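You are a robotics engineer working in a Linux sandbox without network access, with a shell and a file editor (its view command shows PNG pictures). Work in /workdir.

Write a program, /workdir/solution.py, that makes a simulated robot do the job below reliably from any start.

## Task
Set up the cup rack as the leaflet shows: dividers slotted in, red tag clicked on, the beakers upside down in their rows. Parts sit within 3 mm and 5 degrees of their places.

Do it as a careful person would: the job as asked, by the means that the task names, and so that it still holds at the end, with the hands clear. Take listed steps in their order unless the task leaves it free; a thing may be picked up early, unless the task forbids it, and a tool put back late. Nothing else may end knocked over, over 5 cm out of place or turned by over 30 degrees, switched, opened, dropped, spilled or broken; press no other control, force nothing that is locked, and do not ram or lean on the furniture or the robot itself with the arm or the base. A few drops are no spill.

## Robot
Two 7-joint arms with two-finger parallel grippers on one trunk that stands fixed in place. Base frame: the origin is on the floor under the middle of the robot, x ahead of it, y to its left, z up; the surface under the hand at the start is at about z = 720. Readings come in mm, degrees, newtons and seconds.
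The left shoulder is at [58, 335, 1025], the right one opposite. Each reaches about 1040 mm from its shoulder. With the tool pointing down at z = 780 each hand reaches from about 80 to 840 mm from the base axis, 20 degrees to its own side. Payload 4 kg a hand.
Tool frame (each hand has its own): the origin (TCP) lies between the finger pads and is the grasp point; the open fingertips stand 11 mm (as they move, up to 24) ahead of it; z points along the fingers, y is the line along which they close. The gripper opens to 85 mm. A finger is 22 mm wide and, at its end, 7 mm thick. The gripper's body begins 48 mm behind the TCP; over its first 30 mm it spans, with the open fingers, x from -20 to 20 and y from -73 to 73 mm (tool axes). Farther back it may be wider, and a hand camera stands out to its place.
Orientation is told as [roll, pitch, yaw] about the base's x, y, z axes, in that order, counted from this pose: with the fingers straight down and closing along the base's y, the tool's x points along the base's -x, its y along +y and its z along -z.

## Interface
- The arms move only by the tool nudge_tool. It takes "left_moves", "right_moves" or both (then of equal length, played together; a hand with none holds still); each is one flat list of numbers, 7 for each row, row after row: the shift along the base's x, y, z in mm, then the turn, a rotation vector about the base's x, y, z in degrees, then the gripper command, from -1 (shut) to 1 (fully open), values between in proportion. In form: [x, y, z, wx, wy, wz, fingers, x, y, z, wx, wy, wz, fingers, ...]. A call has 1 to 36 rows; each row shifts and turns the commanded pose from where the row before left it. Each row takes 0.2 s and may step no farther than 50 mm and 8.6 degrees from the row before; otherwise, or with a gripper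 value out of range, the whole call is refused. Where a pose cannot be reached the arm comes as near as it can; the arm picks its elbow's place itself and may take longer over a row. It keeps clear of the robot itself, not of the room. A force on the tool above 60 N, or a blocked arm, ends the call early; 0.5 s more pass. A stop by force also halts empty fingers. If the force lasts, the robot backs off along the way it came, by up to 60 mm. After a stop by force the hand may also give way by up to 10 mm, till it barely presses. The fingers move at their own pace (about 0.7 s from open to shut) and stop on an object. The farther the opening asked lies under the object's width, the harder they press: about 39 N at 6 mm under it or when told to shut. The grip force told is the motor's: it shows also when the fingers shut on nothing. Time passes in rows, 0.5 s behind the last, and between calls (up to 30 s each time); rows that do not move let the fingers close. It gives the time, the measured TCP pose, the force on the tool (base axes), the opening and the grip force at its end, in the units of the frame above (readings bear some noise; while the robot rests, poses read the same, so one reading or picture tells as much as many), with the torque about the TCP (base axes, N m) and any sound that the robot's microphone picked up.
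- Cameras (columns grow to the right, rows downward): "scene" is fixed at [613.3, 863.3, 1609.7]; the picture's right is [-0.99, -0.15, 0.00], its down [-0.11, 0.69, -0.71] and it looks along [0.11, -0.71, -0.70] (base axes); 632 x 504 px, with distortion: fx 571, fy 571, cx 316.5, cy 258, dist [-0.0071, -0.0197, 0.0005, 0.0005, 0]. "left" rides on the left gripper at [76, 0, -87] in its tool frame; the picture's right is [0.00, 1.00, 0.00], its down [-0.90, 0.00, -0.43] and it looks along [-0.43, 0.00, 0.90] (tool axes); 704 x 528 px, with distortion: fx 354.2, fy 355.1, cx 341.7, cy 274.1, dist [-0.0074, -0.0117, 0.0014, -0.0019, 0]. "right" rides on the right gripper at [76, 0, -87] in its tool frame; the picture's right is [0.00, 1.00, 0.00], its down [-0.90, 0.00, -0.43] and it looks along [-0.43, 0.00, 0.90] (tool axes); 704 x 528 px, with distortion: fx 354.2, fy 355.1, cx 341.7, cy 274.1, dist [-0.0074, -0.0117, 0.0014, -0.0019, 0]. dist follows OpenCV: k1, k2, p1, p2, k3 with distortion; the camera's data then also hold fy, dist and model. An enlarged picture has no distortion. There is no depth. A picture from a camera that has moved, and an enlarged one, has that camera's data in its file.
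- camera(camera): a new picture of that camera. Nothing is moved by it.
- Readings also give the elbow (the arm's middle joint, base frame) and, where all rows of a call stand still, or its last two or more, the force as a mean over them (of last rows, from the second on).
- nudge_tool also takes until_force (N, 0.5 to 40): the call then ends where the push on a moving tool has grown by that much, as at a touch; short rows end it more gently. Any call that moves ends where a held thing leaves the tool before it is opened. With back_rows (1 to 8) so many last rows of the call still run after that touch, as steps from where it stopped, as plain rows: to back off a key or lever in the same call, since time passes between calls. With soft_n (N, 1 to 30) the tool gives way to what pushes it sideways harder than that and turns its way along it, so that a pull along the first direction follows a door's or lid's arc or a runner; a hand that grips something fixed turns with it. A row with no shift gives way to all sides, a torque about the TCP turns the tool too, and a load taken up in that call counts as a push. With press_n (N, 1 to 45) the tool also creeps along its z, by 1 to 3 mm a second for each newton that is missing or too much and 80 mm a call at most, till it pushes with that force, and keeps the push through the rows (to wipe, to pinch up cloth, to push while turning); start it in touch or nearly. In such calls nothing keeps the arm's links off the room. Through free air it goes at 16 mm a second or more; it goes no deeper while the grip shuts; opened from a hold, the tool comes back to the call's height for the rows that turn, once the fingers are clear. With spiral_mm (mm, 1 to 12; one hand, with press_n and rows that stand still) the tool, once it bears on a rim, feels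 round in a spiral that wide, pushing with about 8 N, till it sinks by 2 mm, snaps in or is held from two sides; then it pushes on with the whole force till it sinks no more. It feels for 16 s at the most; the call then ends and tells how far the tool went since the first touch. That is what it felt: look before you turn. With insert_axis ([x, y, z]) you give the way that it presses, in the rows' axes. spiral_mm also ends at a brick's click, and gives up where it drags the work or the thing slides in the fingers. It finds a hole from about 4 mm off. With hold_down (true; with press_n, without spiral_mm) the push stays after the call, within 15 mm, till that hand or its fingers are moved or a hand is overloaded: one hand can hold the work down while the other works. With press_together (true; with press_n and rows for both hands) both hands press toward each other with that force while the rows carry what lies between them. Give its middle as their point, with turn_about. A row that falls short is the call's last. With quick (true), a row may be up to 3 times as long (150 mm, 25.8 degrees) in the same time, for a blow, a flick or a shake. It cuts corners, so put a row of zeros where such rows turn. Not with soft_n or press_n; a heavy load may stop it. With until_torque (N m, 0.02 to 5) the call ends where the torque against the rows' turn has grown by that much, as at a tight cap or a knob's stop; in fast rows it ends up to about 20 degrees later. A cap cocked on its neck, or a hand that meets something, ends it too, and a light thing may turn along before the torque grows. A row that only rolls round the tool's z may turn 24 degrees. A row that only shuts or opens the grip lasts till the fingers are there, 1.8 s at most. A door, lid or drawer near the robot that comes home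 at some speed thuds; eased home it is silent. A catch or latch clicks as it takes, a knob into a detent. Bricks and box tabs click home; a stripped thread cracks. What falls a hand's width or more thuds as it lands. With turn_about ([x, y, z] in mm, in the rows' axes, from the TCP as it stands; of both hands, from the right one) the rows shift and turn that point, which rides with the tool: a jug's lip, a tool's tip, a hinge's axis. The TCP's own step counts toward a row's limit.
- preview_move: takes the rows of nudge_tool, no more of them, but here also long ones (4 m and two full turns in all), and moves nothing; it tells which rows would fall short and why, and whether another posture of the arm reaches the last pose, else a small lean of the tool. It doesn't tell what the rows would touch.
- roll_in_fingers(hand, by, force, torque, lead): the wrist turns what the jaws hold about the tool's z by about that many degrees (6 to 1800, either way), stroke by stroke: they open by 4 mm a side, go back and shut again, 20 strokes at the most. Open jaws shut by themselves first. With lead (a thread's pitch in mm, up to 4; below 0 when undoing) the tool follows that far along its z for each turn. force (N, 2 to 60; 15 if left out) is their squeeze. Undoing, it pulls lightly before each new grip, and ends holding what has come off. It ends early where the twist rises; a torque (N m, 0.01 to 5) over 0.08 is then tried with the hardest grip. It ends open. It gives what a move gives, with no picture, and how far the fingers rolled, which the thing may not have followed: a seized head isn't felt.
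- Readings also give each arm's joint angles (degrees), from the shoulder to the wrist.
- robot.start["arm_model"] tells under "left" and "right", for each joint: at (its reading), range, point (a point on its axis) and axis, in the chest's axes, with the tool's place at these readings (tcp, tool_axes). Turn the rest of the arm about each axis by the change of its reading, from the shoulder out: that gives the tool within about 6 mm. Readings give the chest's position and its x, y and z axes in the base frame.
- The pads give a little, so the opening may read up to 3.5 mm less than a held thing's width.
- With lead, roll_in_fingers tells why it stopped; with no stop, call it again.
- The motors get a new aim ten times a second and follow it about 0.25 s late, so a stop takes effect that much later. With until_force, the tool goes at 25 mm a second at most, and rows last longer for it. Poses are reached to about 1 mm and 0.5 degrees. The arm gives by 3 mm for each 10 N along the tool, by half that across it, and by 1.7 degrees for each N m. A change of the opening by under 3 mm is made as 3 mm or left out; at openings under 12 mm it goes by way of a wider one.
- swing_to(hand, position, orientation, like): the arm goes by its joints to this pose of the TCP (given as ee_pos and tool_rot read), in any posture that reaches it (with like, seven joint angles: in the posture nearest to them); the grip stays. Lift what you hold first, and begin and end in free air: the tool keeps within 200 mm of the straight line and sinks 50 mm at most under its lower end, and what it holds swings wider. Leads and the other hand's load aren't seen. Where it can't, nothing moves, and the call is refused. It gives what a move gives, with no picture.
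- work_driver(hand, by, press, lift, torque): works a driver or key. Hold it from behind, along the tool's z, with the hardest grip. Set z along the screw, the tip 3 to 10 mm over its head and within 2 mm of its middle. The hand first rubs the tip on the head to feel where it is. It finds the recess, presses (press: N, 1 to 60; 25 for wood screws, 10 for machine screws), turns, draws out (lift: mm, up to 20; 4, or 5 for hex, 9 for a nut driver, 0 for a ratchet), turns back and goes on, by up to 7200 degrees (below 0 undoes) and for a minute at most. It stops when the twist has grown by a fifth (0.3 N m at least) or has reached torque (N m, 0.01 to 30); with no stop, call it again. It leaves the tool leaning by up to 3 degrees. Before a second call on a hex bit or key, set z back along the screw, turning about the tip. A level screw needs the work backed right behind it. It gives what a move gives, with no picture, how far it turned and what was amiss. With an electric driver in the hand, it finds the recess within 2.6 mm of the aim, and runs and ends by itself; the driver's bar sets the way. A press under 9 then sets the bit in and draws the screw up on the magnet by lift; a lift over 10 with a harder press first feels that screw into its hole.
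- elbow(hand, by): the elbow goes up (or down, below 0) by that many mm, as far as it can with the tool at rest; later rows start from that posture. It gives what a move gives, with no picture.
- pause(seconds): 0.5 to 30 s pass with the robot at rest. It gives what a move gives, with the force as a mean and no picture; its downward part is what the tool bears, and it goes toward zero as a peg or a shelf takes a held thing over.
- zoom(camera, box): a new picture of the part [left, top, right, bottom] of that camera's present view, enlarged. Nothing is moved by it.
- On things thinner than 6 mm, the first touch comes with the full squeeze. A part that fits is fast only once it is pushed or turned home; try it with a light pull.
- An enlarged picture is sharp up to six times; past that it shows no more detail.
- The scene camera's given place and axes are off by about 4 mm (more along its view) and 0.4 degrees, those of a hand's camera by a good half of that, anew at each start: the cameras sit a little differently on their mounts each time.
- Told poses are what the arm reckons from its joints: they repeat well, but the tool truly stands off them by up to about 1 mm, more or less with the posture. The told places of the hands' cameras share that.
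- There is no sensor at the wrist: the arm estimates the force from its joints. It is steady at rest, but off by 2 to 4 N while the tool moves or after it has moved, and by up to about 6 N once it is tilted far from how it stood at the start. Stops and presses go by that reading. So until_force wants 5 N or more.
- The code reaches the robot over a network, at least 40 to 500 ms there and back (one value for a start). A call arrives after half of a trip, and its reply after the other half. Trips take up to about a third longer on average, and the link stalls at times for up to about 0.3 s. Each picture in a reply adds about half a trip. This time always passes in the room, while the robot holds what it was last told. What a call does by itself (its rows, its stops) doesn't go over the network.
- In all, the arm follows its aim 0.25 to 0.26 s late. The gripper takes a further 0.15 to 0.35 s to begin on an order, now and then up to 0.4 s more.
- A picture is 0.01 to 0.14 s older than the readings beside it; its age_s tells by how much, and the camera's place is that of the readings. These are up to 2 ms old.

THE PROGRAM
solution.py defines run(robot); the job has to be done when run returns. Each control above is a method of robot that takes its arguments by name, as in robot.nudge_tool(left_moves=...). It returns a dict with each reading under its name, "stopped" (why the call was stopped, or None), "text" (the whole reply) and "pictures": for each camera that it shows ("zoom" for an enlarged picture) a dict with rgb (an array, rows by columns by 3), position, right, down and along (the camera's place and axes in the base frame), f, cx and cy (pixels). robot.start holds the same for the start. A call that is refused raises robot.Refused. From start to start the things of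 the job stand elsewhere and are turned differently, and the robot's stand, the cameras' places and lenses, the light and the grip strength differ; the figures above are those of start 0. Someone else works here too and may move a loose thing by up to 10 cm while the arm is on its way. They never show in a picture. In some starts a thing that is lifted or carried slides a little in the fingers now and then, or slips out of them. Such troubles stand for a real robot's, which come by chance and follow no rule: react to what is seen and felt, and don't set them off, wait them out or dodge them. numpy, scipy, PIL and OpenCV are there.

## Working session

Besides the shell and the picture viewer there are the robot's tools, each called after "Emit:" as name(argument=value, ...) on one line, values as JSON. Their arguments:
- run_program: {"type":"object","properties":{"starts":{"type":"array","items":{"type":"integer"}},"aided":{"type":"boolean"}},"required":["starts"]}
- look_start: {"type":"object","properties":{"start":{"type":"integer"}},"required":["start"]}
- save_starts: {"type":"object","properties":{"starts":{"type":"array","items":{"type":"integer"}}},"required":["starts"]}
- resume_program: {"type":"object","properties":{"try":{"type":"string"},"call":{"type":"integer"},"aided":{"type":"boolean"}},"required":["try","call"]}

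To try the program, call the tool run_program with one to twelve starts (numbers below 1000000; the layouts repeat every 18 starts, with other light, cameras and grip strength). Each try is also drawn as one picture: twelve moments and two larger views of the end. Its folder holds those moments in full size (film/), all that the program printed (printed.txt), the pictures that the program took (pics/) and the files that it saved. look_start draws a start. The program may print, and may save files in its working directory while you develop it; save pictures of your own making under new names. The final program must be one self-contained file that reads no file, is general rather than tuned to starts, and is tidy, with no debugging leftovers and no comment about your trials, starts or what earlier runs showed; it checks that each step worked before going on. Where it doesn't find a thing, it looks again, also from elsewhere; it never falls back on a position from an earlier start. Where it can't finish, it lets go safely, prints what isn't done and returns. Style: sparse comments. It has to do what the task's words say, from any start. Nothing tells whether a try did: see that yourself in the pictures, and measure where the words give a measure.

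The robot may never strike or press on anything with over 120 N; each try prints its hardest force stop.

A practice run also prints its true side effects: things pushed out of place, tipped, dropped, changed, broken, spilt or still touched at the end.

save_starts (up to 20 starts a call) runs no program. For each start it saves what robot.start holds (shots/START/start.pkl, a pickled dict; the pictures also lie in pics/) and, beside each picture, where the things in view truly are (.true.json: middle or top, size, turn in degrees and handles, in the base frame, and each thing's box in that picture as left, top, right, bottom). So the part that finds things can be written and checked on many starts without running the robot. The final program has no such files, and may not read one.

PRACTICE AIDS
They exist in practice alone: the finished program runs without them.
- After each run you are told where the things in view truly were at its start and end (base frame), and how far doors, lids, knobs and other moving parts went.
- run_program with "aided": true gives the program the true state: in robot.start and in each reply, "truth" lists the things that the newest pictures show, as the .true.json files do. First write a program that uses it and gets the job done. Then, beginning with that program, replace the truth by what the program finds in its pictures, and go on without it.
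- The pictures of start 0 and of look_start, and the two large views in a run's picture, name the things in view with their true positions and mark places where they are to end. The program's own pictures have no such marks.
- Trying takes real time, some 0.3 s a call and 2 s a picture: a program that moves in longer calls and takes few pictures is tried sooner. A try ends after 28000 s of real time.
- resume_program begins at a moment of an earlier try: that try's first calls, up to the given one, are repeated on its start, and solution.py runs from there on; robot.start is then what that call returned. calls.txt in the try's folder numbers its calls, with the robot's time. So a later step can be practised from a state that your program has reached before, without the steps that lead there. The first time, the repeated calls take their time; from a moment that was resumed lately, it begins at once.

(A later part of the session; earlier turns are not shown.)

```bash
cd /workdir && cat dev/src/g_survey.py dev/src/h_grasp.py
```

```text
# ---------------------------------------------------------------- taking stock

DIVIDER_TOP, BEAKER_TOP = TABLE + TRAY_FLOOR + 42, TABLE + TRAY_FLOOR + 74


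def densest(view, layer, z):
    """The places within reach where a colour is densest, the best first."""
    image, points = view.flat(layer, frame((500, 0, z)), (500, 1100), 4)
    density = ndimage.gaussian_filter(image * (np.linalg.norm(points[..., :2], axis=-1) < 1050), 18)
    peaks = (density == ndimage.maximum_filter(density, 50)) & (density > 0.04)
    return list(points[peaks][np.argsort(-density[peaks])][:2])


class Survey(Body):
    """Finds the things and keeps the world up to date."""

    def __init__(self, robot):
        super().__init__(robot)
        self.stores, self.stands = {}, None
        self.hints, self.last = {kind: [] for kind in HALF}, {}

    def loose(self, kinds):
        return [p for p in self.world.loose if p.kind in kinds]

    def missing(self, kinds):
        return sum(s.kind in kinds and not s.filled for s in self.world.seats) - len(self.loose(kinds))

    def in_rack(self, place):
        return self.world.rack is not None and (abs(local(self.world.rack, place)[:2]) < RACK_HALF).all()

    def scene(self):
        return View(self.call("camera", camera="scene")["pictures"]["scene"])

    def overviews(self):
        """Wide views, each from somewhere else."""
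        yield self.scene()
        for arm in self.arms:
            self.rest(arm)
        yield self.scene()
        for arm, angle in itertools.product(self.arms, (0, -45, 45)):
            place = arm.shoulder + apply(frame(turn=angle * Z), (430, 0, 60))
            if self.world.outside(place) < -110 and self.approach([Way(arm, [tool_pose(place, angle, 45)])], FULL_OPENING):
                yield self.view(arm)

    def mark(self, kind, place):
        """Remembers where a part of this kind was last had."""
        self.hints[kind], self.last[kind] = [], place

    def note_patches(self, view, kinds=("tag",)):
        """Remembers where the view shows the colour of a part that is missing."""
        for kind in kinds:
            if self.missing([kind]) > 0:
                self.hints[kind] = Evidence(view, kind, self.world).places() + self.hints[kind]

    def note(self, view, kinds):
        """Takes over the parts of these kinds that the view shows standing."""
        world = self.world
        if view is None:
            return
        found = find_beakers(view, BEAKER_TOP) if kinds == ROWS else find_dividers(view, DIVIDER_TOP)
        # A part that isn't where one stood at first may lean, and needs a close look.
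        moved = [p for p in found if self.stands is not None and not close_to(p.place, self.stands, 8)]
        found = [p for p in found if p not in moved]
        for old in self.loose(kinds):
            top = apply(old.pose, grid((-old.half[0] - 15, old.half[0] + 15), (-30, 30), [old.half[2]]))
            gone = view.shows(top).all() and not coloured(view, old)
            if old.stray or gone or close_to(old.place, [p.place for p in found], old.half[1] + 15):
                world.loose.remove(old)
        world.loose += found
        if found:
            world.admit(np.vstack([apply(p.pose, grid((-1, 1), [0], [0]) * max(0, p.half[0] - 40)) for p in found]))
        if found and world.rack is None:
            self.note_tray(view, kinds)
        self.note_patches(view, ("tag",) if world.rack is None else kinds)
        for part in moved:
            if not close_to(part.place, [p.place for p in world.loose + world.seated() if p.kind == part.kind], 12):
                self.hints[part.kind].append(part.place)
                self.last[part.kind] = part.place
        log("noted", [(p.kind, *p.place.round().astype(int).tolist()) for p in found])  #DBG

    def note_tray(self, view, kinds):
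        """The tray lies about centred under its parts."""
        parts = self.loose(kinds)
        middle, size, yaw = cv2.minAreaRect(np.vstack([p.outskirts()[:, :2] for p in parts]).astype(np.float32))
        guess = frame((*middle, TABLE), (yaw + 90 * (size[1] > size[0])) * Z)
        pose, share = fit_from_afar(lambda at: fit_tray(view, at, [p.solid() for p in parts]), guess, (25, 25, 0, 0, 0, 4), 0.6)
        log("  tray", show(guess), show(pose), share)  #DBG
        if share > 0.5:
            self.world.trays[kinds] = pose

    def find_store(self, kinds, layer, z):
        """Finds the beakers or the dividers by their colour and then one by one."""
        for overview in self.overviews():
            self.note_patches(overview)
            for place in densest(overview, layer, z):
                self.world.admit([place * [0.9, 0.9, 1]])
                self.note(self.look_down(place), kinds)
                if self.loose(kinds):
                    self.stores[kinds] = np.array([*np.mean([p.place for p in self.loose(kinds)], axis=0)[:2], z])
                    return self.restock(kinds)
        raise Trouble(f"the {'beakers' if kinds == ROWS else 'dividers'} were not found")

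    def restock(self, kinds):
        """Looks over their tray from one place after another while some are missing."""
        for shift in ((0, 0), (-90, 0), (0, 120), (90, 0), (0, -90)):
            place = self.stores[kinds] + [*shift, 0]
            if self.missing(kinds) > 0 and self.world.outside(place) < 0:
                self.note(self.look_down(place), kinds)

    def locate_rack(self, place):
        for shift in ((0, 0), (-80, 0), (0, 120), (0, -120), (80, 0)):
            view = self.look_down(place + [*shift, 0])
            pose = view and find_rack(view)
            log("rack", pose is not None and show(pose))  #DBG
            if pose is not None:
                self.world.rack = pose
                self.note_patches(view)
                self.world.admit(apply(pose, grid((-100, 100), (-100, 80), [0])))
                return view
        raise Trouble("the rack was not found")

    def take_stock(self):
        self.find_store(ROWS, "is green", BEAKER_TOP - 30)
        self.find_store(DIVIDERS, "is blue", DIVIDER_TOP - 10)
        self.locate_rack((self.stores[ROWS] + self.stores[DIVIDERS]) / 2)
        self.stands = [p.place for p in self.world.loose]

    def close_look(self, points, eyes):
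        """An enlarged, slanting view of the points, from a side that is open and away from these eyes."""
        place, size = points.mean(0), np.ptp(points, axis=0).max()
        ways = []
        for arm in self.arms:
            solids = self.world.solids() + self.other(arm).solids()
            for azimuth, slant in itertools.product(range(0, 360, 30), (15, 30, 45)):
                sight = tool_pose(place, azimuth, slant)[:3, 2]
                eye = place + sight / sight[2] * (TABLE + 250 + 0.2 * size - place[2])
                novelty = min([np.linalg.norm(unit(eye - place) - unit(e - place)) for e in eyes], default=0)
                cost = 8 * hidden(eye, points + 2 * Z, solids).mean() - 7 * min(novelty, 0.9) + slant / 60
                for turn in (-45, 0, 45):
                    pose = lifted(aimed(eye, place, heading(place - arm.shoulder) + turn))
                    ways.append(Way(arm, [pose], cost + abs(turn) / 45 + 8 * hidden(eye, points, jaw_solids(pose, FULL_OPENING)).mean()))
        way = self.approach(ways, FULL_OPENING)
        return way and self.view(way.arm, place + (points - place) * (1 + 60 / size))

    def study(self, kind, place):
        """The part of this kind's colour that lies near the place in any way; None if there is none."""
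        kinds = DIVIDERS if kind in DIVIDERS else (kind,)
        search, screens = Silhouettes(self.world, kinds[0], place), self.world.solids()[1:]
        points = place + grid((-1, 0, 1), (-1, 0, 1), (0, 1)) * [*[0.8 * max(HALF[kind]) + 20] * 2, 90 if kind in ROWS else 30]
        # Much else looks whitish, and a white beaker may look dark inside.
        least_vote, least_share = (0.2, 0.62) if kind == "white" else (0.12, 0.45)
        cells = [Part(kind, self.world.rack @ s.pose, True) for s in self.world.seats if kind in ROWS and s.kind in ROWS and not s.filled]
        rivals = cells = [cell for cell in cells if close_to(place, [cell.place], 55)]
        share = 0.0
        for look in range(4):
            view = self.close_look(points, [v.eye for v in search.views])
            if view is None:
                break
            search.add(view)
            guesses, votes = zip(*map(search.best, kinds))
            covers = [vote * HALF[k][0] * (1 if self.missing([k]) > 0 else 0.9) for k, vote in zip(kinds, votes)]
            part = guesses[np.argmax(covers)]
            log("  study", part.kind, show(part.pose), "votes", np.round(votes, 2).tolist(), np.array(covers), "eye", view.eye)  #DBG
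            if max(votes) < least_vote and not look and kind == "white":
                continue
            if max(votes) < least_vote:
                return None
            if look:
                verdicts = ways_round(search.views, part, screens)
                for rival in rivals:
                    if verdicts[0][1] < 0.8 and rival.kind == part.kind:
                        verdicts = max(verdicts, ways_round(search.views, rival, screens), key=lambda v: v[0][1])
                part, share, sign = verdicts[0]
                rivals = [part] + cells
                log("    ", show(part.pose), [f"{v[1]:.2f} {v[2]:.1f}" for v in verdicts])  #DBG
                clear = share > 0.7 and sign > verdicts[1][2] + 1.3 and sum(cover > 0.9 * max(covers) for cover in covers) == 1
                if clear and (look > 1 or not self.world.settled(part).stray):
                    break
            points = part.solid().skin(part.half.max() / 2)
        return self.world.settled(part) if share > least_share else None

    def sightings(self, kind):
        """Where this kind's colour was seen, where the part was last had, and then where its colour is seen anew."""
        world, last = self.world, [self.last[kind]] if kind in self.last else []

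        def nearest(places, count):
            places = [p for p in places if world.afield(p) < 150]
            places = sorted(places, key=lambda p: sum(np.linalg.norm((p - q)[:2]) for q in last))
            return [p for i, p in enumerate(places) if not close_to(p, places[:i], 50)][:count]

        hints = nearest(self.hints[kind], 3)
        yield from hints + [p for p in last if not close_to(p, hints, 50)]
        spots = apply(world.rack, [(0, -60, 0), (-200, -40, 0), (200, -40, 0), (0, 120, 0), (-330, 0, 0), (330, 0, 0)])
        for view in itertools.chain(map(self.look_down, nearest(spots[world.outside(spots) < 0], 6)), self.overviews()):
            yield from nearest(Evidence(view, kind, world).places(), 2) if view else []

    def find(self, kind):
        """Searches for a missing part; None if it isn't found, or if one was heard to break."""
        for place in [] if self.breakage else self.sightings(kind):
            part = self.study(kind, place)
            if part:
                log("found", part.kind, show(part.pose), "stray" * part.stray, "mouth", heading(-part.pose[:3, 2]))  #DBG
                if kind == "tag" and kind not in self.last:
                    self.world.admit([part.place])
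                self.world.loose.append(part)
                self.mark(kind, part.place)
                return part
        return None


# ---------------------------------------------------------------- grips

# Room left under a carried part for sliding and swinging in the fingers.
SAG = 17.0


@dataclass(eq=False)
class Hold:
    """The tool's pose in a part's frame, the part's width there, and how much wider the fingers come."""
    pose: np.ndarray
    width: float
    cost: float
    spare: float = 11.0

    @property
    def opening(self):
        return max(20.0, self.width + self.spare)

    @property
    def squeeze(self):
        return max(0.0, self.width - 10)


def pinch(tip, towards, tilt, width):
    """The tool's pose with the middle of its fingertips at `tip` when it is open by this width."""
    return tool_pose(tip, towards, tilt) @ frame(-fingertip(width) * Z)


def holds(kind):
    """The holds with which a part can be put into its seat."""
    if kind in ROWS:
        # The fingertips stay above the dividers, or above the rack's rim.
        choices = grid(range(0, 360, 15), (12, 22, 32), (29, 25.5))
        choices[:, 2] -= 11 * np.sin(np.radians(choices[:, 1]))
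        return [Hold(pinch((37 - depth) * Z, towards, tilt, 47.5), 47.5, tilt / 30 + (27 - depth) / 2.5) for towards, tilt, depth in choices]
    if kind in DIVIDERS:
        choices = grid((1, -1), (15, 25, 35, 45, 53), (0, PITCH / 2, PITCH) if kind == "long" else (0, PITCH), (22, 14, 9))
        # The fingertips stay above the clips on the tray.
        choices[:, 3] = np.minimum(choices[:, 3], 25 - 11 * np.sin(np.radians(choices[:, 1])))
        return [Hold(pinch((-end * offset, 0, 21 - depth), 90 - 90 * end, tilt, 3), 3, tilt / 25 + offset ** 2 / 2000 + (22 - depth) / 5)
                for end, tilt, offset, depth in choices]
    found = []
    for side, tilt in grid((1, -1), (28, 35, 42, 50)):
        tip = (0, 11 * np.cos(np.radians(tilt)) - 7, 11 * np.sin(np.radians(tilt)) - 4.5)
        found.append(Hold(frame(turn=-90 * X) @ pinch(tip, 90 * side, side * tilt, 30), 30, abs(tilt - 42) / 10, 9))
    return found


def passing_holds(kind):
    """Holds for a hand that only keeps a part while the other takes it anew, the most useful sort first."""
    if kind in DIVIDERS:
        return [[replace(hold, pose=FLIP @ hold.pose) for hold in holds(kind)], holds(kind)]

    def sides(*levels):
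        return [Hold(frame(level * Z, towards * Z) @ frame(turn=90 * Y) @ pinch(-12 * Z, 0, 0, 52), 52 - 2 * TAPER * level, 0.0)
                for level, towards in grid(levels, range(0, 360, 15))]

    # The hands can't well point straight at each other.
    bottoms = [Hold(pinch(17 * Z, towards, 32, 47.5), 47.5, 0.0) for towards in range(0, 360, 15)]
    mouths = [Hold(FLIP @ pinch(20 * Z, towards, 32, 56), 56, 0.0) for towards in range(0, 360, 15)]
    return [mouths, sides(-12, -2), bottoms, sides(19)]


def tightness(pose, opening, solids):
    gap = hand_gap(pose, opening, solids)
    return np.inf if gap < 1.2 else 4 / gap


def alone(pose, hold, neighbours):
    """Whether the fingers shut without catching a neighbour."""
    return all(hand_gap(pose, width, neighbours) > 0.8 for width in (hold.width, (hold.width + hold.opening) / 2))


def backed(tool, by):
    """The tool drawn back along its pads, as nearly upwards as they allow."""
    _, y, z = tool[:3, :3].T
    return frame(by * unit(Z - y[2] * y - abs(y[2]) * z)) @ tool


def closings(part):
    """Lines in a part's frame along which fingers that come from above can close on it."""
    up = part.pose[2, :3]
    if part.kind in ROWS and abs(up[2]) > 0.87:
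        lines = list(ring(12)[:6])
    elif part.kind in ROWS:
        lines = [apply(frame(turn=roll * Z), unit(np.cross(Z, up))) for roll in (0, -18, 18, -35, 35)]
    elif part.kind in DIVIDERS:
        level = unit(np.cross(X, up))
        lines = [Y, Z] + [level] * bool(0.8 < abs(level[2]) < 0.995)
    else:
        lines = [X, Y, Z]
    return [line for line in lines if abs(line @ up) < 0.85]


def any_holds(part, solids, neighbours, depths=(3, 6, 10, 14, 20), tilts=range(-45, 46, 15)):
    """Holds for a part that lies anyhow: the best place for each direction of the tool and depth of its grip."""
    body, up, solids = part.solid(np.eye(4)), part.pose[2, :3], solids + [part.solid()]
    skin, middle = body.skin(2), -12 * Z * (part.kind in ROWS)
    for line in closings(part):
        flanks = [skin[body.distance(skin + 3 * k * line) > 2.9] for k in (-1, 1)]
        for y, tilt in itertools.product((line, -line), tilts):
            z, axes = unit(up @ y * y - up), frame(middle)
            axes[:3, :3] = np.c_[np.cross(y, z), y, z] @ frame(turn=tilt * Y)[:3, :3]
            sides = [local(axes, flank) for flank in flanks]
            span = np.vstack(sides)[:, 0]
            for depth in depths:
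                options = []
                for slide in np.linspace(span.min() + 4, span.max() - 4, 7):
                    pads = [side[abs(side[:, 0] - slide) < 9] for side in sides]
                    if not all(map(len, pads)):
                        continue
                    tip = max(pad[:, 2].min() for pad in pads) + depth
                    held = np.vstack([pad[pad[:, 2] < tip] for pad in pads])
                    width = np.ptp(held[:, 1])
                    pose = axes @ frame((slide, held[:, 1].min() + width / 2, tip - fingertip(width)))
                    cost = abs(tilt) / 25 + 2 * abs(line @ up) * (part.kind in ROWS) + 6 / depth
                    cost += (held.mean(0)[[0, 2]] ** 2).sum() / (6 * part.half.max() + 200)
                    for hold in (Hold(pose, width, cost, 13), Hold(pose, width, cost + 0.5, 6)):
                        tool = part.pose @ pose
                        tight = tightness(tool, hold.opening, solids)
                        if tight < np.inf and tightness(backed(tool, 20), hold.opening, solids) < np.inf and alone(tool, hold, neighbours):
                            options.append((hold.cost + tight, hold))
                            break
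                if options:
                    yield min(options, key=lambda option: option[0])[1]


def alike(kind):
    """Turns after which a part looks the same."""
    return [frame(turn=angle * Z) for angle in range(0, 360, 15 if kind in ROWS else 180)]


def between(a, b, share=0.5, long_way=False):
    shift, turn = step_between(a, b)
    if long_way:
        turn = turn - 360 * unit(turn)
    return placed_at(frame(turn=share * turn) @ a, a[:3, 3] + share * shift)


def overhang(part, hold):
    """How far the part may hang below the fingers."""
    return np.linalg.norm(corners(part.kind) - hold.pose[:3, 3], axis=1).max() - 20 if part.stray else 2 * part.half[2]


def aloft(arm, part, pose, hold):
    """The tool's pose when it holds the part high enough over `pose` to cross the rack's rim."""
    tool = raised(pose @ hold.pose, TABLE + RACK_RIM + SAG + 6 - (pose[2, 3] - part.half[2]))
    return clear_of(arm, tool, 0) if part.kind == "tag" else tool


def delivery(arm, part, goal, hold):
    """The tool's poses well over the goal and at it."""
    return [raised(aloft(arm, part, goal, hold), 25), goal @ hold.pose]


def almost_there(part, goal):
    return part.kind in ROWS and not part.stray and np.linalg.norm(part.place - goal[:3, 3]) < 8


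def doorway(world, part, goal):
    """Where a beaker crosses the rack's wall, so that it goes on over the empty cells of its row."""
    (x, _, _), (_, y, _) = local(world.rack, [part.place, goal[:3, 3]])
    return apply(world.rack, (np.clip(x, -RACK_HALF[0], RACK_HALF[0]), y, 0))


def hold_costs(world, part):
    """A function that tells what it costs an arm to have the part at a pose in a hold."""
    solids, known = world.solids(part), {}

    def cost_at(arm, pose, hold):
        tool = pose @ hold.pose
        facing = unit(tool[:2, 0]) @ unit(tool[:2, 3] - arm.shoulder[:2]) if part.kind in ROWS and pose[2, 2] > 0.99 else 1.0
        if facing < 0.6 or not in_reach(arm, [tool, raised(tool, 50)]):
            return np.inf
        key = tool.round(2).tobytes()
        if key not in known:
            known[key] = tightness(tool, hold.opening, solids) if not part.stray or alone(tool, hold, world.parts(part)) else np.inf
        return known[key] + 3 * (1 - facing)

    return cost_at


def transfers(world, arms, part, goals, choices):
    """Ways that bring the part to one of the goals: over it, at it, aloft, halfway, over the goal, at the goal."""
    cost_at, ways, spans = hold_costs(world, part), [], [np.linalg.norm(part.place - arm.shoulder) for arm in arms]
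    for (arm, span), hold in itertools.product(zip(arms, spans), choices):
        grasp = part.pose @ hold.pose
        cost = hold.cost + cost_at(arm, part.pose, hold) + (span - min(spans)) / 60
        cost += 3 * sum(np.dot(apart(grasp, failed), (1, 0.5)) < 9 for failed in world.tried)
        for extra, goal in goals if cost < np.inf else []:
            total = cost + extra + cost_at(arm, goal, hold)
            if total == np.inf:
                continue
            up, over = aloft(arm, part, part.pose, hold), aloft(arm, part, goal, hold)
            if part.stray:
                up, halfway = (clear_of(arm, pose @ hold.pose, overhang(part, hold)) for pose in (part.pose, goal))
                routes = [(up, halfway, up if goal is part.pose else over)]
            elif almost_there(part, goal):
                routes = [(raised(grasp, 7), raised(grasp, 7), raised(goal @ hold.pose, 7))]
            else:
                aside = (doorway(world, part, goal) - (part.place + goal[:3, 3]) / 2) * [1, 1, 0] * (part.kind in ROWS)
                halfways = [frame(aside) @ between(up, over, long_way=long) for long in (False, True)[:1 + (apart(up, over)[1] > 120)]]
                routes = [(up, lifted(halfway) if part.kind == "tag" else halfway, over) for halfway in halfways]
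            start = clear_of(arm, backed(grasp, 40), 0)
            ways += [Way(arm, [start, grasp, *route, goal @ hold.pose], total, (part, goal, hold)) for route in routes]
    return ways


def sweep(points, poses):
    """Where points of the tool's frame pass on straight runs between the poses."""
    return np.vstack([apply(between(a, b, t), points) for a, b in zip(poses, poses[1:]) for t in np.linspace(0, 1, 20)])


def held_skin(part, hold):
    return apply(inverse(hold.pose), part.solid(np.eye(4)).skin(7))


def headroom(world, part, hold, poses):
    """How much higher than these poses the part has to be carried to pass everything."""
    solids = world.solids(part)
    swept = np.vstack([sweep(held_skin(part, hold), poses) - SAG * Z, sweep(hand_skin(round(hold.width))[::5], poses)])
    swept = swept[swept[:, 2] < HIGH]
    return next((rise for rise in (0, 10, 20) if not len(swept) or clearance(swept + rise * Z, solids).min() > 5.5), 30)


def takings(world, giver, taker, part, goals):
    """Holds with their costs, the most useful sort first: those with which the taker can put the part in."""
    cost_at, choices = hold_costs(world, replace(part, stray=False)), holds(part.kind)
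    options, best = [], {}
    for hold in choices:
        paths = [(hold.cost + cost_at(taker, goal, hold), hold, delivery(taker, part, goal, hold)) for goal in goals]
        options += sorted((p for p in paths if p[0] < np.inf and in_reach(taker, p[2])), key=lambda p: p[0])[:2]
    for (cost, hold, _), effort in zip(options, ease(world, taker, giver, [p[2] for p in options]) if options else []):
        best[hold] = min(cost + effort, best.get(hold, np.inf))
    yield [(cost, hold) for hold, cost in best.items() if cost < np.inf]
    for sort in passing_holds(part.kind):
        yield [(hold.cost, hold) for hold in sort]


def meeting(world, giver, taker, part, hold, goals, rng):
    """The pose in the air at which a part is best handed over, the taker's hold, and the pose from which it looks."""
    giving = hand_solids(hold.pose, hold.opening)
    places = [between(world.rack, frame((450, 0, TABLE)), share)[:3, 3] for share in (0.25, 0.6, 1.0)]
    # A hand's camera would see a divider edge on if it came straight.
    asides = [frame(turn=angle * X) @ frame(-130 * Z) for angle in ((-30, 30) if part.kind in DIVIDERS else [0])]
    for choices in takings(world, giver, taker, part, goals):
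        options = []
        for cost, taking in choices:
            hand = apply(taking.pose, hand_skin(round(taking.opening + 12)))
            if clearance(np.vstack([hand, hand - 30 * taking.pose[:3, 2]])[::3], giving).min() < 9:
                continue
            cost += max(0.0, np.degrees(np.arccos(np.clip(taking.pose[:3, 2] @ hold.pose[:3, 2], -1, 1))) - 130) / 3
            across = unit(taking.pose[:3, 2] - hold.pose[:3, 2])
            ahead = unit(taking.pose[:3, 2] + hold.pose[:3, 2] + 0.05 * np.cross(across, hold.pose[:3, 0] + hold.pose[:3, 1]))
            for place, pitch, yaw in itertools.product(places, range(0, 91, 30), (-30, 0, 30)):
                wanted = frame(turn=(yaw + heading(place)) * Z) @ frame(turn=-pitch * Y)
                pose = frame(place)
                pose[:3, :3] = Rotation.align_vectors([wanted[:3, 1] * np.sign(giver.shoulder[1]), -wanted[:3, 2]], [across, ahead])[0].as_matrix()
                pose = lifted(pose @ hold.pose, giver.hanging) @ inverse(hold.pose)
                for aside in asides:
                    path = [pose @ taking.pose @ aside, pose @ taking.pose]
                    if in_reach(giver, [pose @ hold.pose]) and in_reach(taker, path):
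                        options.append((cost + abs(pitch - 30) / 60 + abs(yaw) / 60, pose, taking, path))
        options = sorted(options, key=lambda option: option[0] + 2.5 * rng.random())[:250]
        if options:
            costs, poses, _, paths = zip(*options)
            retreats = [[pose @ hold.pose, pose @ hold.pose @ frame(-110 * Z)] for pose in poses]
            costs = costs + ease(world, giver, taker, retreats) + ease(world, taker, giver, paths)
            if costs.min() < np.inf:
                _, pose, taking, path = options[costs.argmin()]
                return pose, taking, path[0]
    raise Trouble("it can't be handed over")


def slides(world, part):
    """For each direction, the shift along the ground after which a part can well be gripped."""
    solids, core = world.solids(part), replace(part.solid(), half=np.maximum(part.half - 4, 0.01)).skin(5)
    room = min(clearance(core, solids).min(), 1) - 1.2
    for way in ring(8) @ frame(turn=heading(part.pose[:3, part.half.argmax()]) * Z)[:3, :3].T:
        shifts = []
        for far in range(20, 181, 20):
            moved = replace(part, pose=frame(far * way) @ part.pose)
            swept = np.vstack([core + (far - back) * way for back in range(0, 20, 4)])
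            if len(shifts) == 2 or world.afield(moved.place) > max(35, world.afield(part.place)) or clearance(swept, solids).min() < room:
                break
            if any(tightness(moved.pose @ h.pose, h.opening + 8, solids) < 2.5 for h in any_holds(moved, solids, world.parts(part), (3, 10), [0])):
                shifts.append(far * way)
        yield from shifts[-1:]


def drags(world, arms, part):
    """Ways that draw a part into the open by its top, with the fingers shut."""
    solids, skin, ways = world.solids(part), part.solid().skin(4), []
    for shift in slides(world, part):
        # Drawn towards the robot it stays clear of what stands behind.
        effort = (1.5 * np.linalg.norm(shift) + shift @ unit(part.place * [1, 1, 0])) / 40
        for ahead, towards, tilt in itertools.product((0, 0.4), range(0, 360, 45), (0, 20)):
            spot = part.place + ahead * np.ptp(skin @ unit(shift)) / 2 * unit(shift)
            near = skin[np.linalg.norm((skin - spot)[:, :2], axis=1) < 10]
            touch = pinch((*spot[:2], near[:, 2].max(initial=TABLE) + 11 * np.sin(np.radians(tilt))), towards, tilt, 0)
            cost = max(tightness(frame(share * shift) @ touch, 0, solids) for share in (0, 0.5, 1)) + tilt / 20 - ahead
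            if len(near) and cost < np.inf:
                ways += [Way(arm, [clear_of(arm, raised(touch, 40), 0), touch, frame(shift) @ touch], cost + effort) for arm in arms]
    return ways
```

```bash
cd /workdir && sed -n 1,290p dev/src/i_job.py
```

```text
# ---------------------------------------------------------------- handling parts

# Expected errors along and about a part's own axes: as it is held, and as it sits in the rack.
HELD = {**dict.fromkeys(DIVIDERS, (6, 0.7, 6, 0.2, 5, 0.3)), **dict.fromkeys(ROWS, (4, 4, 2, 0, 0, 0)), "tag": (1, 3, 3, 8, 0.5, 0.5)}
SEATED = {**dict.fromkeys(DIVIDERS, (0.2, 0.5, 4, 0.5, 2, 0.2)), **dict.fromkeys(ROWS, (4, 4, 0.5, 0, 0, 0)), "tag": (2, 2, 3, 2, 2, 2)}
DOWN = [0.0, 0.0, -1.0]


@dataclass(eq=False)
class Load:
    """A part in the fingers; unless it was a stray, with its former pose and the tool's poses from there."""
    arm: Arm
    part: Part
    hold: Hold
    origin: np.ndarray = None
    path: list = None

    @property
    def held(self):
        return self.arm.width > self.arm.opening + 1.5

    @property
    def pose(self):
        return self.arm.pose @ inverse(self.hold.pose)


class Hands(Survey):
    """Takes, carries and lets go of parts."""

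    def __init__(self, robot):
        super().__init__(robot)
        self.load, self.rng = None, np.random.default_rng(0)

    def grip(self, arm, part, hold):
        """Goes the last bit to the part and closes on it."""
        grasp = frame(arm.lag()) @ part.pose @ hold.pose @ frame(1.2 * part.stray * Z)
        self.reach(arm, [grasp], SLOW, until_force=8)
        self.move(arm, [grasp], opening=hold.squeeze)
        if not -min(6, 0.6 * hold.width) < arm.width - hold.width < min(2.5 + 3 * part.stray, 0.75 * hold.width):
            raise Trouble("the fingers did not close on it")
        self.load = Load(arm, part, replace(hold, pose=inverse(part.pose) @ arm.pose, width=arm.width))
        arm.hanging = overhang(part, hold)

    def take(self, ways):
        """Picks a part up and brings it over its goal; gives that goal, or None if no way is open."""
        way = ways and self.approach(ways, ways[0].about[2].opening)
        if not way:
            return None
        world, arm, (part, goal, hold) = self.world, way.arm, way.about
        if part.stray or clearance(sweep(held_skin(part, hold), way.poses[1:]), self.other(arm).solids()).min() < 60:
            self.rest(self.other(arm), way.beads)
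        freedom = (4, 4, 2, 0, 0, 0) if part.kind in ROWS and not part.stray else STANDING
        view, screens = self.view(arm), world.solids(part)[1:]
        pose, share = fit_part([view], part, freedom, (6, 4, 2), screens, level=True)
        log("take", part.kind, arm.side, f"cost {way.cost:.1f}", show(part.pose), "->", show(pose), f"share {share:.2f}", "hold", show(hold.pose), hold.width)  #DBG
        self.mark(part.kind, part.place)
        if share > 0.55:
            part.pose = pose
        elif not (part.stray and coloured(view, part, screens)):
            world.loose.remove(part)
            self.stands = [spot for spot in self.stands if not close_to(spot, [part.place], 10)]
            raise Trouble("it is not where it was taken to be")
        grasp = part.pose @ hold.pose
        world.tried.append(grasp)
        self.reach(arm, [backed(grasp, 30)], opening=hold.opening)
        self.grip(arm, part, hold)
        rise = 0 if almost_there(part, goal) else headroom(world, part, hold, way.poses[2:5])
        path = [raised(pose, rise) for pose in way.poses[2:5]]
        path[0] = frame((grasp - way.poses[1])[:3, 3] * [1, 1, 0]) @ path[0]
        world.loose.remove(part)
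        if not part.stray:
            self.load.origin, self.load.path = part.pose, path
            if part.kind in DIVIDERS and not self.in_rack(part.place):
                world.clips += clip_solids(part.pose)
        log("  gripped at", self.clock)  #DBG
        self.reach(arm, [raised(grasp, min(50 if part.stray else 15, path[0][2, 3] - grasp[2, 3]))], SLOW, until_force=25)
        world.tried.pop()
        self.reach(arm, path[:1], LADEN)
        self.reach(arm, path[1:], LADEN)
        return goal

    def take_anyhow(self, part, goals):
        """Takes a part with whatever hold there is."""
        choices = list(any_holds(part, self.world.solids(part), self.world.parts(part)))
        return self.take(transfers(self.world, self.arms, part, goals, choices))

    def drag(self, part):
        """Draws a part into the open."""
        way = self.approach(drags(self.world, self.arms, part), 0)
        if way is None:
            raise Trouble("no arm can get at it")
        arm, (_, touch, end) = way.arm, way.poses
        log("drag", show(touch), (end - touch)[:3, 3])  #DBG
        self.reach(arm, [raised(touch, 15)])
        self.move(arm, [raised(touch, -5)], SLOW, until_force=5)
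        self.move(arm, [frame((end - touch)[:3, 3]) @ arm.aim], SLOW, press_n=7, insert_axis=DOWN)
        self.reach(arm, [raised(arm.aim, 40)], LADEN)
        self.mark(part.kind, part.place + (end - touch)[:3, 3])

    def hand_over(self, goals):
        """Passes the load to the other hand, unless it turns out to be upside down."""
        load, part = self.load, self.load.part
        giver, taker = load.arm, self.other(load.arm)
        self.rest(taker)
        pose, hold, lookout = meeting(self.world, giver, taker, part, load.hold, goals, self.rng)
        log("hand over", show(pose), show(hold.pose))  #DBG
        for arm, tool in ((giver, pose @ load.hold.pose), (taker, lookout)):
            way = plan(self.world, [Way(arm, [tool])], self.arms, firm=True, swings=False)
            if way is None:
                raise Trouble("the hands can't meet")
            self.enter(way, FULL_OPENING if arm is taker else None)
        try:
            views = [self.view(giver), self.view(taker)]
            part.pose, share = fit_from_afar(lambda at: fit_part(views, replace(part, pose=at), part.freedom(5), (8, 5, 3), slack=2),
                                             load.pose, part.freedom(12), 0.8)
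            log("  in the air", show(inverse(load.pose) @ part.pose), share)  #DBG
            if share < 0.35:
                raise Trouble("it is not in the fingers as it should be")
            load.hold.pose = inverse(part.pose) @ giver.pose
            if part.kind in DIVIDERS and upside_down(views, part, []):
                load.hold.pose = FLIP @ load.hold.pose
                return
            part.pose, _ = fit_part(views[1:], part, (2, 2, 2, 0, 0, 0), (4, 3))
            self.reach(taker, [part.pose @ hold.pose @ frame(-55 * Z)], LADEN, hold.opening + 12, until_force=8)
            self.grip(taker, part, hold)
        finally:
            idle = self.other(self.load.arm)
            idle.hanging = 0.0
            self.move(idle, [idle.aim], opening=min(max(idle.width + 20, 30), FULL_OPENING))
            self.reach(idle, [idle.aim @ frame(-60 * Z)], (10, 2))
            self.move(idle, [idle.aim @ frame(-50 * Z)])
            self.rest(idle)

    def carry(self, goals, regrip):
        """Brings the load over one of the goals, from hand to hand as far as need be; gives that goal."""
        self.load.part.stray, self.load.path = True, None
        self.load.arm.hanging = overhang(self.load.part, self.load.hold)
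        unable = []
        for attempt in range(6):
            try:
                if self.other(self.load.arm) in unable:
                    # That hand only holds it this time, so that the other gets its turn.
                    unable.clear()
                    self.hand_over([])
                elif regrip or attempt:
                    self.hand_over(goals)
            except Trouble as trouble:
                log("  hand over failed:", trouble)  #DBG
                if not self.load.held:
                    raise trouble
            arm, part, hold = self.load.arm, self.load.part, self.load.hold
            cost_at = hold_costs(self.world, part)
            ways = [Way(arm, delivery(arm, part, goal, hold), cost_at(arm, raised(goal, 2), hold), goal) for goal in goals]
            way = self.approach([way for way in ways if way.cost < np.inf])
            if way:
                return way.about
            if (regrip or attempt) and (goals[0] @ hold.pose)[2, 2] < -0.5:
                unable.append(arm)
        raise Trouble("no arm can bring it there")

    def lower(self, target, by, force):
        """Lowers the held part towards a height over its target; gives the height at which it ends."""
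        arm = self.load.arm
        self.move(arm, [raised(arm.aim, target[2, 3] + by - arm.aim[2, 3])], SLOW, until_force=force)
        if not self.load.held:
            raise Trouble("it left the fingers")
        return arm.pose[2, 3] - target[2, 3]

    def feel_in(self, target):
        """Feels for the slot under the part; gives the height at which it ends, infinite if it slid off to the side."""
        arm = self.load.arm
        self.move(arm, [arm.aim], press_n=12, spiral_mm=3, insert_axis=DOWN)
        miss = arm.pose[:3, 3] - target[:3, 3]
        return miss[2] if np.linalg.norm(miss[:2]) < 5 else np.inf

    def release(self):
        arm, opening = self.load.arm, self.load.hold.opening
        push = arm.pose[2, 3] - arm.aim[2, 3]
        if push > 3:
            self.move(arm, [raised(arm.aim, push - 1.5)], SLOW)
        self.move(arm, [arm.aim], opening=opening)
        self.load, arm.hanging = None, 0.0
        self.reach(arm, [backed(arm.aim, 30)], (10, 2))
        self.reach(arm, [clear_of(arm, raised(arm.aim, 10), 0)])

    def set_down(self, goal):
        """Lets the held part go on the table or a tray."""
        arm, kind = self.load.arm, self.load.part.kind
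        target = goal @ self.load.hold.pose
        self.reach(arm, [raised(target, arm.aim[2, 3] - target[2, 3]), raised(target, 25)], LADEN, until_force=10)
        if self.lower(target, -2, 7) > 8 and kind in DIVIDERS:
            self.feel_in(target)
        self.mark(kind, goal[:3, 3])
        self.release()

    def put_back(self):
        """Returns the load the way it came; a stray, or what can't be returned, is laid aside."""
        load, arm = self.load, self.load.arm
        path, load.path = load.path, None
        if load.held:
            self.rest(self.other(arm))
        if load.held and path:
            passed = np.argmin([np.dot(apart(arm.aim, pose), (1, 3)) for pose in path])
            self.reach(arm, [raised(arm.aim, max(0, path[passed][2, 3] - arm.aim[2, 3])), *path[passed::-1]], LADEN)
            return self.set_down(load.origin)
        if load.held:
            self.lay_aside()
        self.mark(load.part.kind, load.pose[:3, 3] * [1, 1, 0] + (TABLE + 15) * Z)
        self.release()

    def lay_aside(self):
        """Lowers the load onto a tray, or a divider into the rack, where there is most room."""
        load, arm, world = self.load, self.load.arm, self.world
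        arm.hanging = overhang(replace(load.part, stray=True), load.hold)
        spots = [store + [x, y, 0] for store in self.stores.values() for x, y in grid((-50, 0, 50), (-60, 0, 60))]
        spots += [world.rack[:3, 3] + 50 * Z] * (load.part.kind in DIVIDERS)
        ways = [Way(arm, [lifted(tool_pose(spot, heading(spot - arm.shoulder), 10), arm.hanging)], 300 / max(clearance(spot, world.parts()), 10))
                for spot in spots]
        try:
            self.approach(ways)
        finally:
            if load.held:
                self.move(arm, [raised(arm.aim, TABLE - load.part.outskirts(load.pose)[:, 2].min())], SLOW, until_force=6)

    def clear_hands(self):
        """Puts back what is still held, and lifts the open hands."""
        if self.load:
            self.put_back()
        for arm in self.arms:
            arm.hanging = 0.0
            if lifted(arm.aim)[2, 3] > arm.aim[2, 3] + 1:
                self.move(arm, [arm.aim], opening=min(max(arm.opening, arm.width + 10), FULL_OPENING))
                self.reach(arm, [backed(arm.aim, 20), clear_of(arm, backed(arm.aim, 25), 0)], LADEN)


# ---------------------------------------------------------------- the job

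class Job(Hands):
    def refit_rack(self, view, screens=(), landmarks=()):
        """The rack as this view shows it; its mesh and rim may mislead a single fit, so the dividers have a say."""
        screens, rack = self.world.parts() + list(screens), self.world.rack
        landmarks = [edges.only(view.shows(apply(rack, edges.points + 3 * Z), screens)) for edges in landmarks]
        level = frame((*rack[:2, 3], TABLE), heading(rack[:3, 0]) * Z)
        fits, dividers = [], [seat for seat in self.world.seats if seat.filled and seat.kind in DIVIDERS]
        for shifts, lifts in ((range(-6, 7, 3), [0]), (range(-16, 17, 4), [0]), (range(-8, 9, 4), (-7, 7))):
            poses, shares = zip(*(fit_rack(view, level @ frame(shift), screens, landmarks) for shift in grid(shifts, shifts, lifts)))
            merits = np.array([share - 0.005 * apart(pose, level)[0] for pose, share in zip(poses, shares)])
            for seat in dividers:
                edges = outline(view, seat.kind, level @ seat.pose)
                edges = edges.only(view.shows(apply(level @ seat.pose, edges.points), screens, 0))
                if len(edges.points) > 20:
                    merits += 0.2 * contrast(view, edges, [pose @ seat.pose for pose in poses])
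            fits.append(max(zip(merits, shares, poses), key=lambda f: f[0]))
            _, share, pose = max(fits, key=lambda f: f[0])
            if share > 0.65:
                break
        log("  rack", show(pose), f"share {share:.2f}")  #DBG
        return pose if share > 0.5 else None

    def side_view(self, arm, points, across):
        """Brings the other hand's camera to where it sees the points, roughly along `across`."""
        other, target = self.other(arm), points.mean(0)
        screens = arm.solids() + self.world.solids()

        def drawback(eye):
            sight = unit(target - eye)
            return 10 * hidden(eye, points, screens, 2).mean() + 6 * (1 - abs(sight @ across)) + np.linalg.norm(target - eye) / 200

        ways = []
        for azimuth, slant, distance in itertools.product(range(0, 360, 15), (30, 45, 58, 70), (260, 350, 450, 600)):
            eye = target - distance * tool_pose(target, azimuth, slant)[:3, 2]
            poses = [aimed(eye, target, azimuth + turn) for turn in (-22, 0, 22)]
            poses = [p for p in poses if in_reach(other, [p]) and lifted(p)[2, 3] == p[2, 3]]
            ways += [Way(other, [p], cost) for cost in ([drawback(eye)] if poses else []) for p in poses]
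        way = plan(self.world, ways, self.arms, firm=True, spare=np.vstack([arm.now, arm.now - 60 * Z]), swings=False)
        pixel = other.lens.project(local(other.pose, target))
        aiming = (abs(pixel / other.lens.size - [0.5, 0.35]) < 0.3).all()
        log("  side view", way and (way.poses[0][:3, 3], round(way.cost, 1)), "now", aiming, round(drawback(apply(other.pose, CAMERA)), 1))  #DBG
        if way and not (aiming and drawback(apply(other.pose, CAMERA)) < way.cost):
            self.enter(way, FULL_OPENING)

    def rack_views(self, arm, part, both):
        """Views of a part near the rack, which is measured anew: the hand's own, and with `both` the other's."""
        world, views = self.world, [self.view(arm)]
        rack = self.refit_rack(views[0], [part.solid()], world.landmarks())
        if rack is None:
            raise Trouble("the rack is no longer where it was")
        world.rack = rack
```

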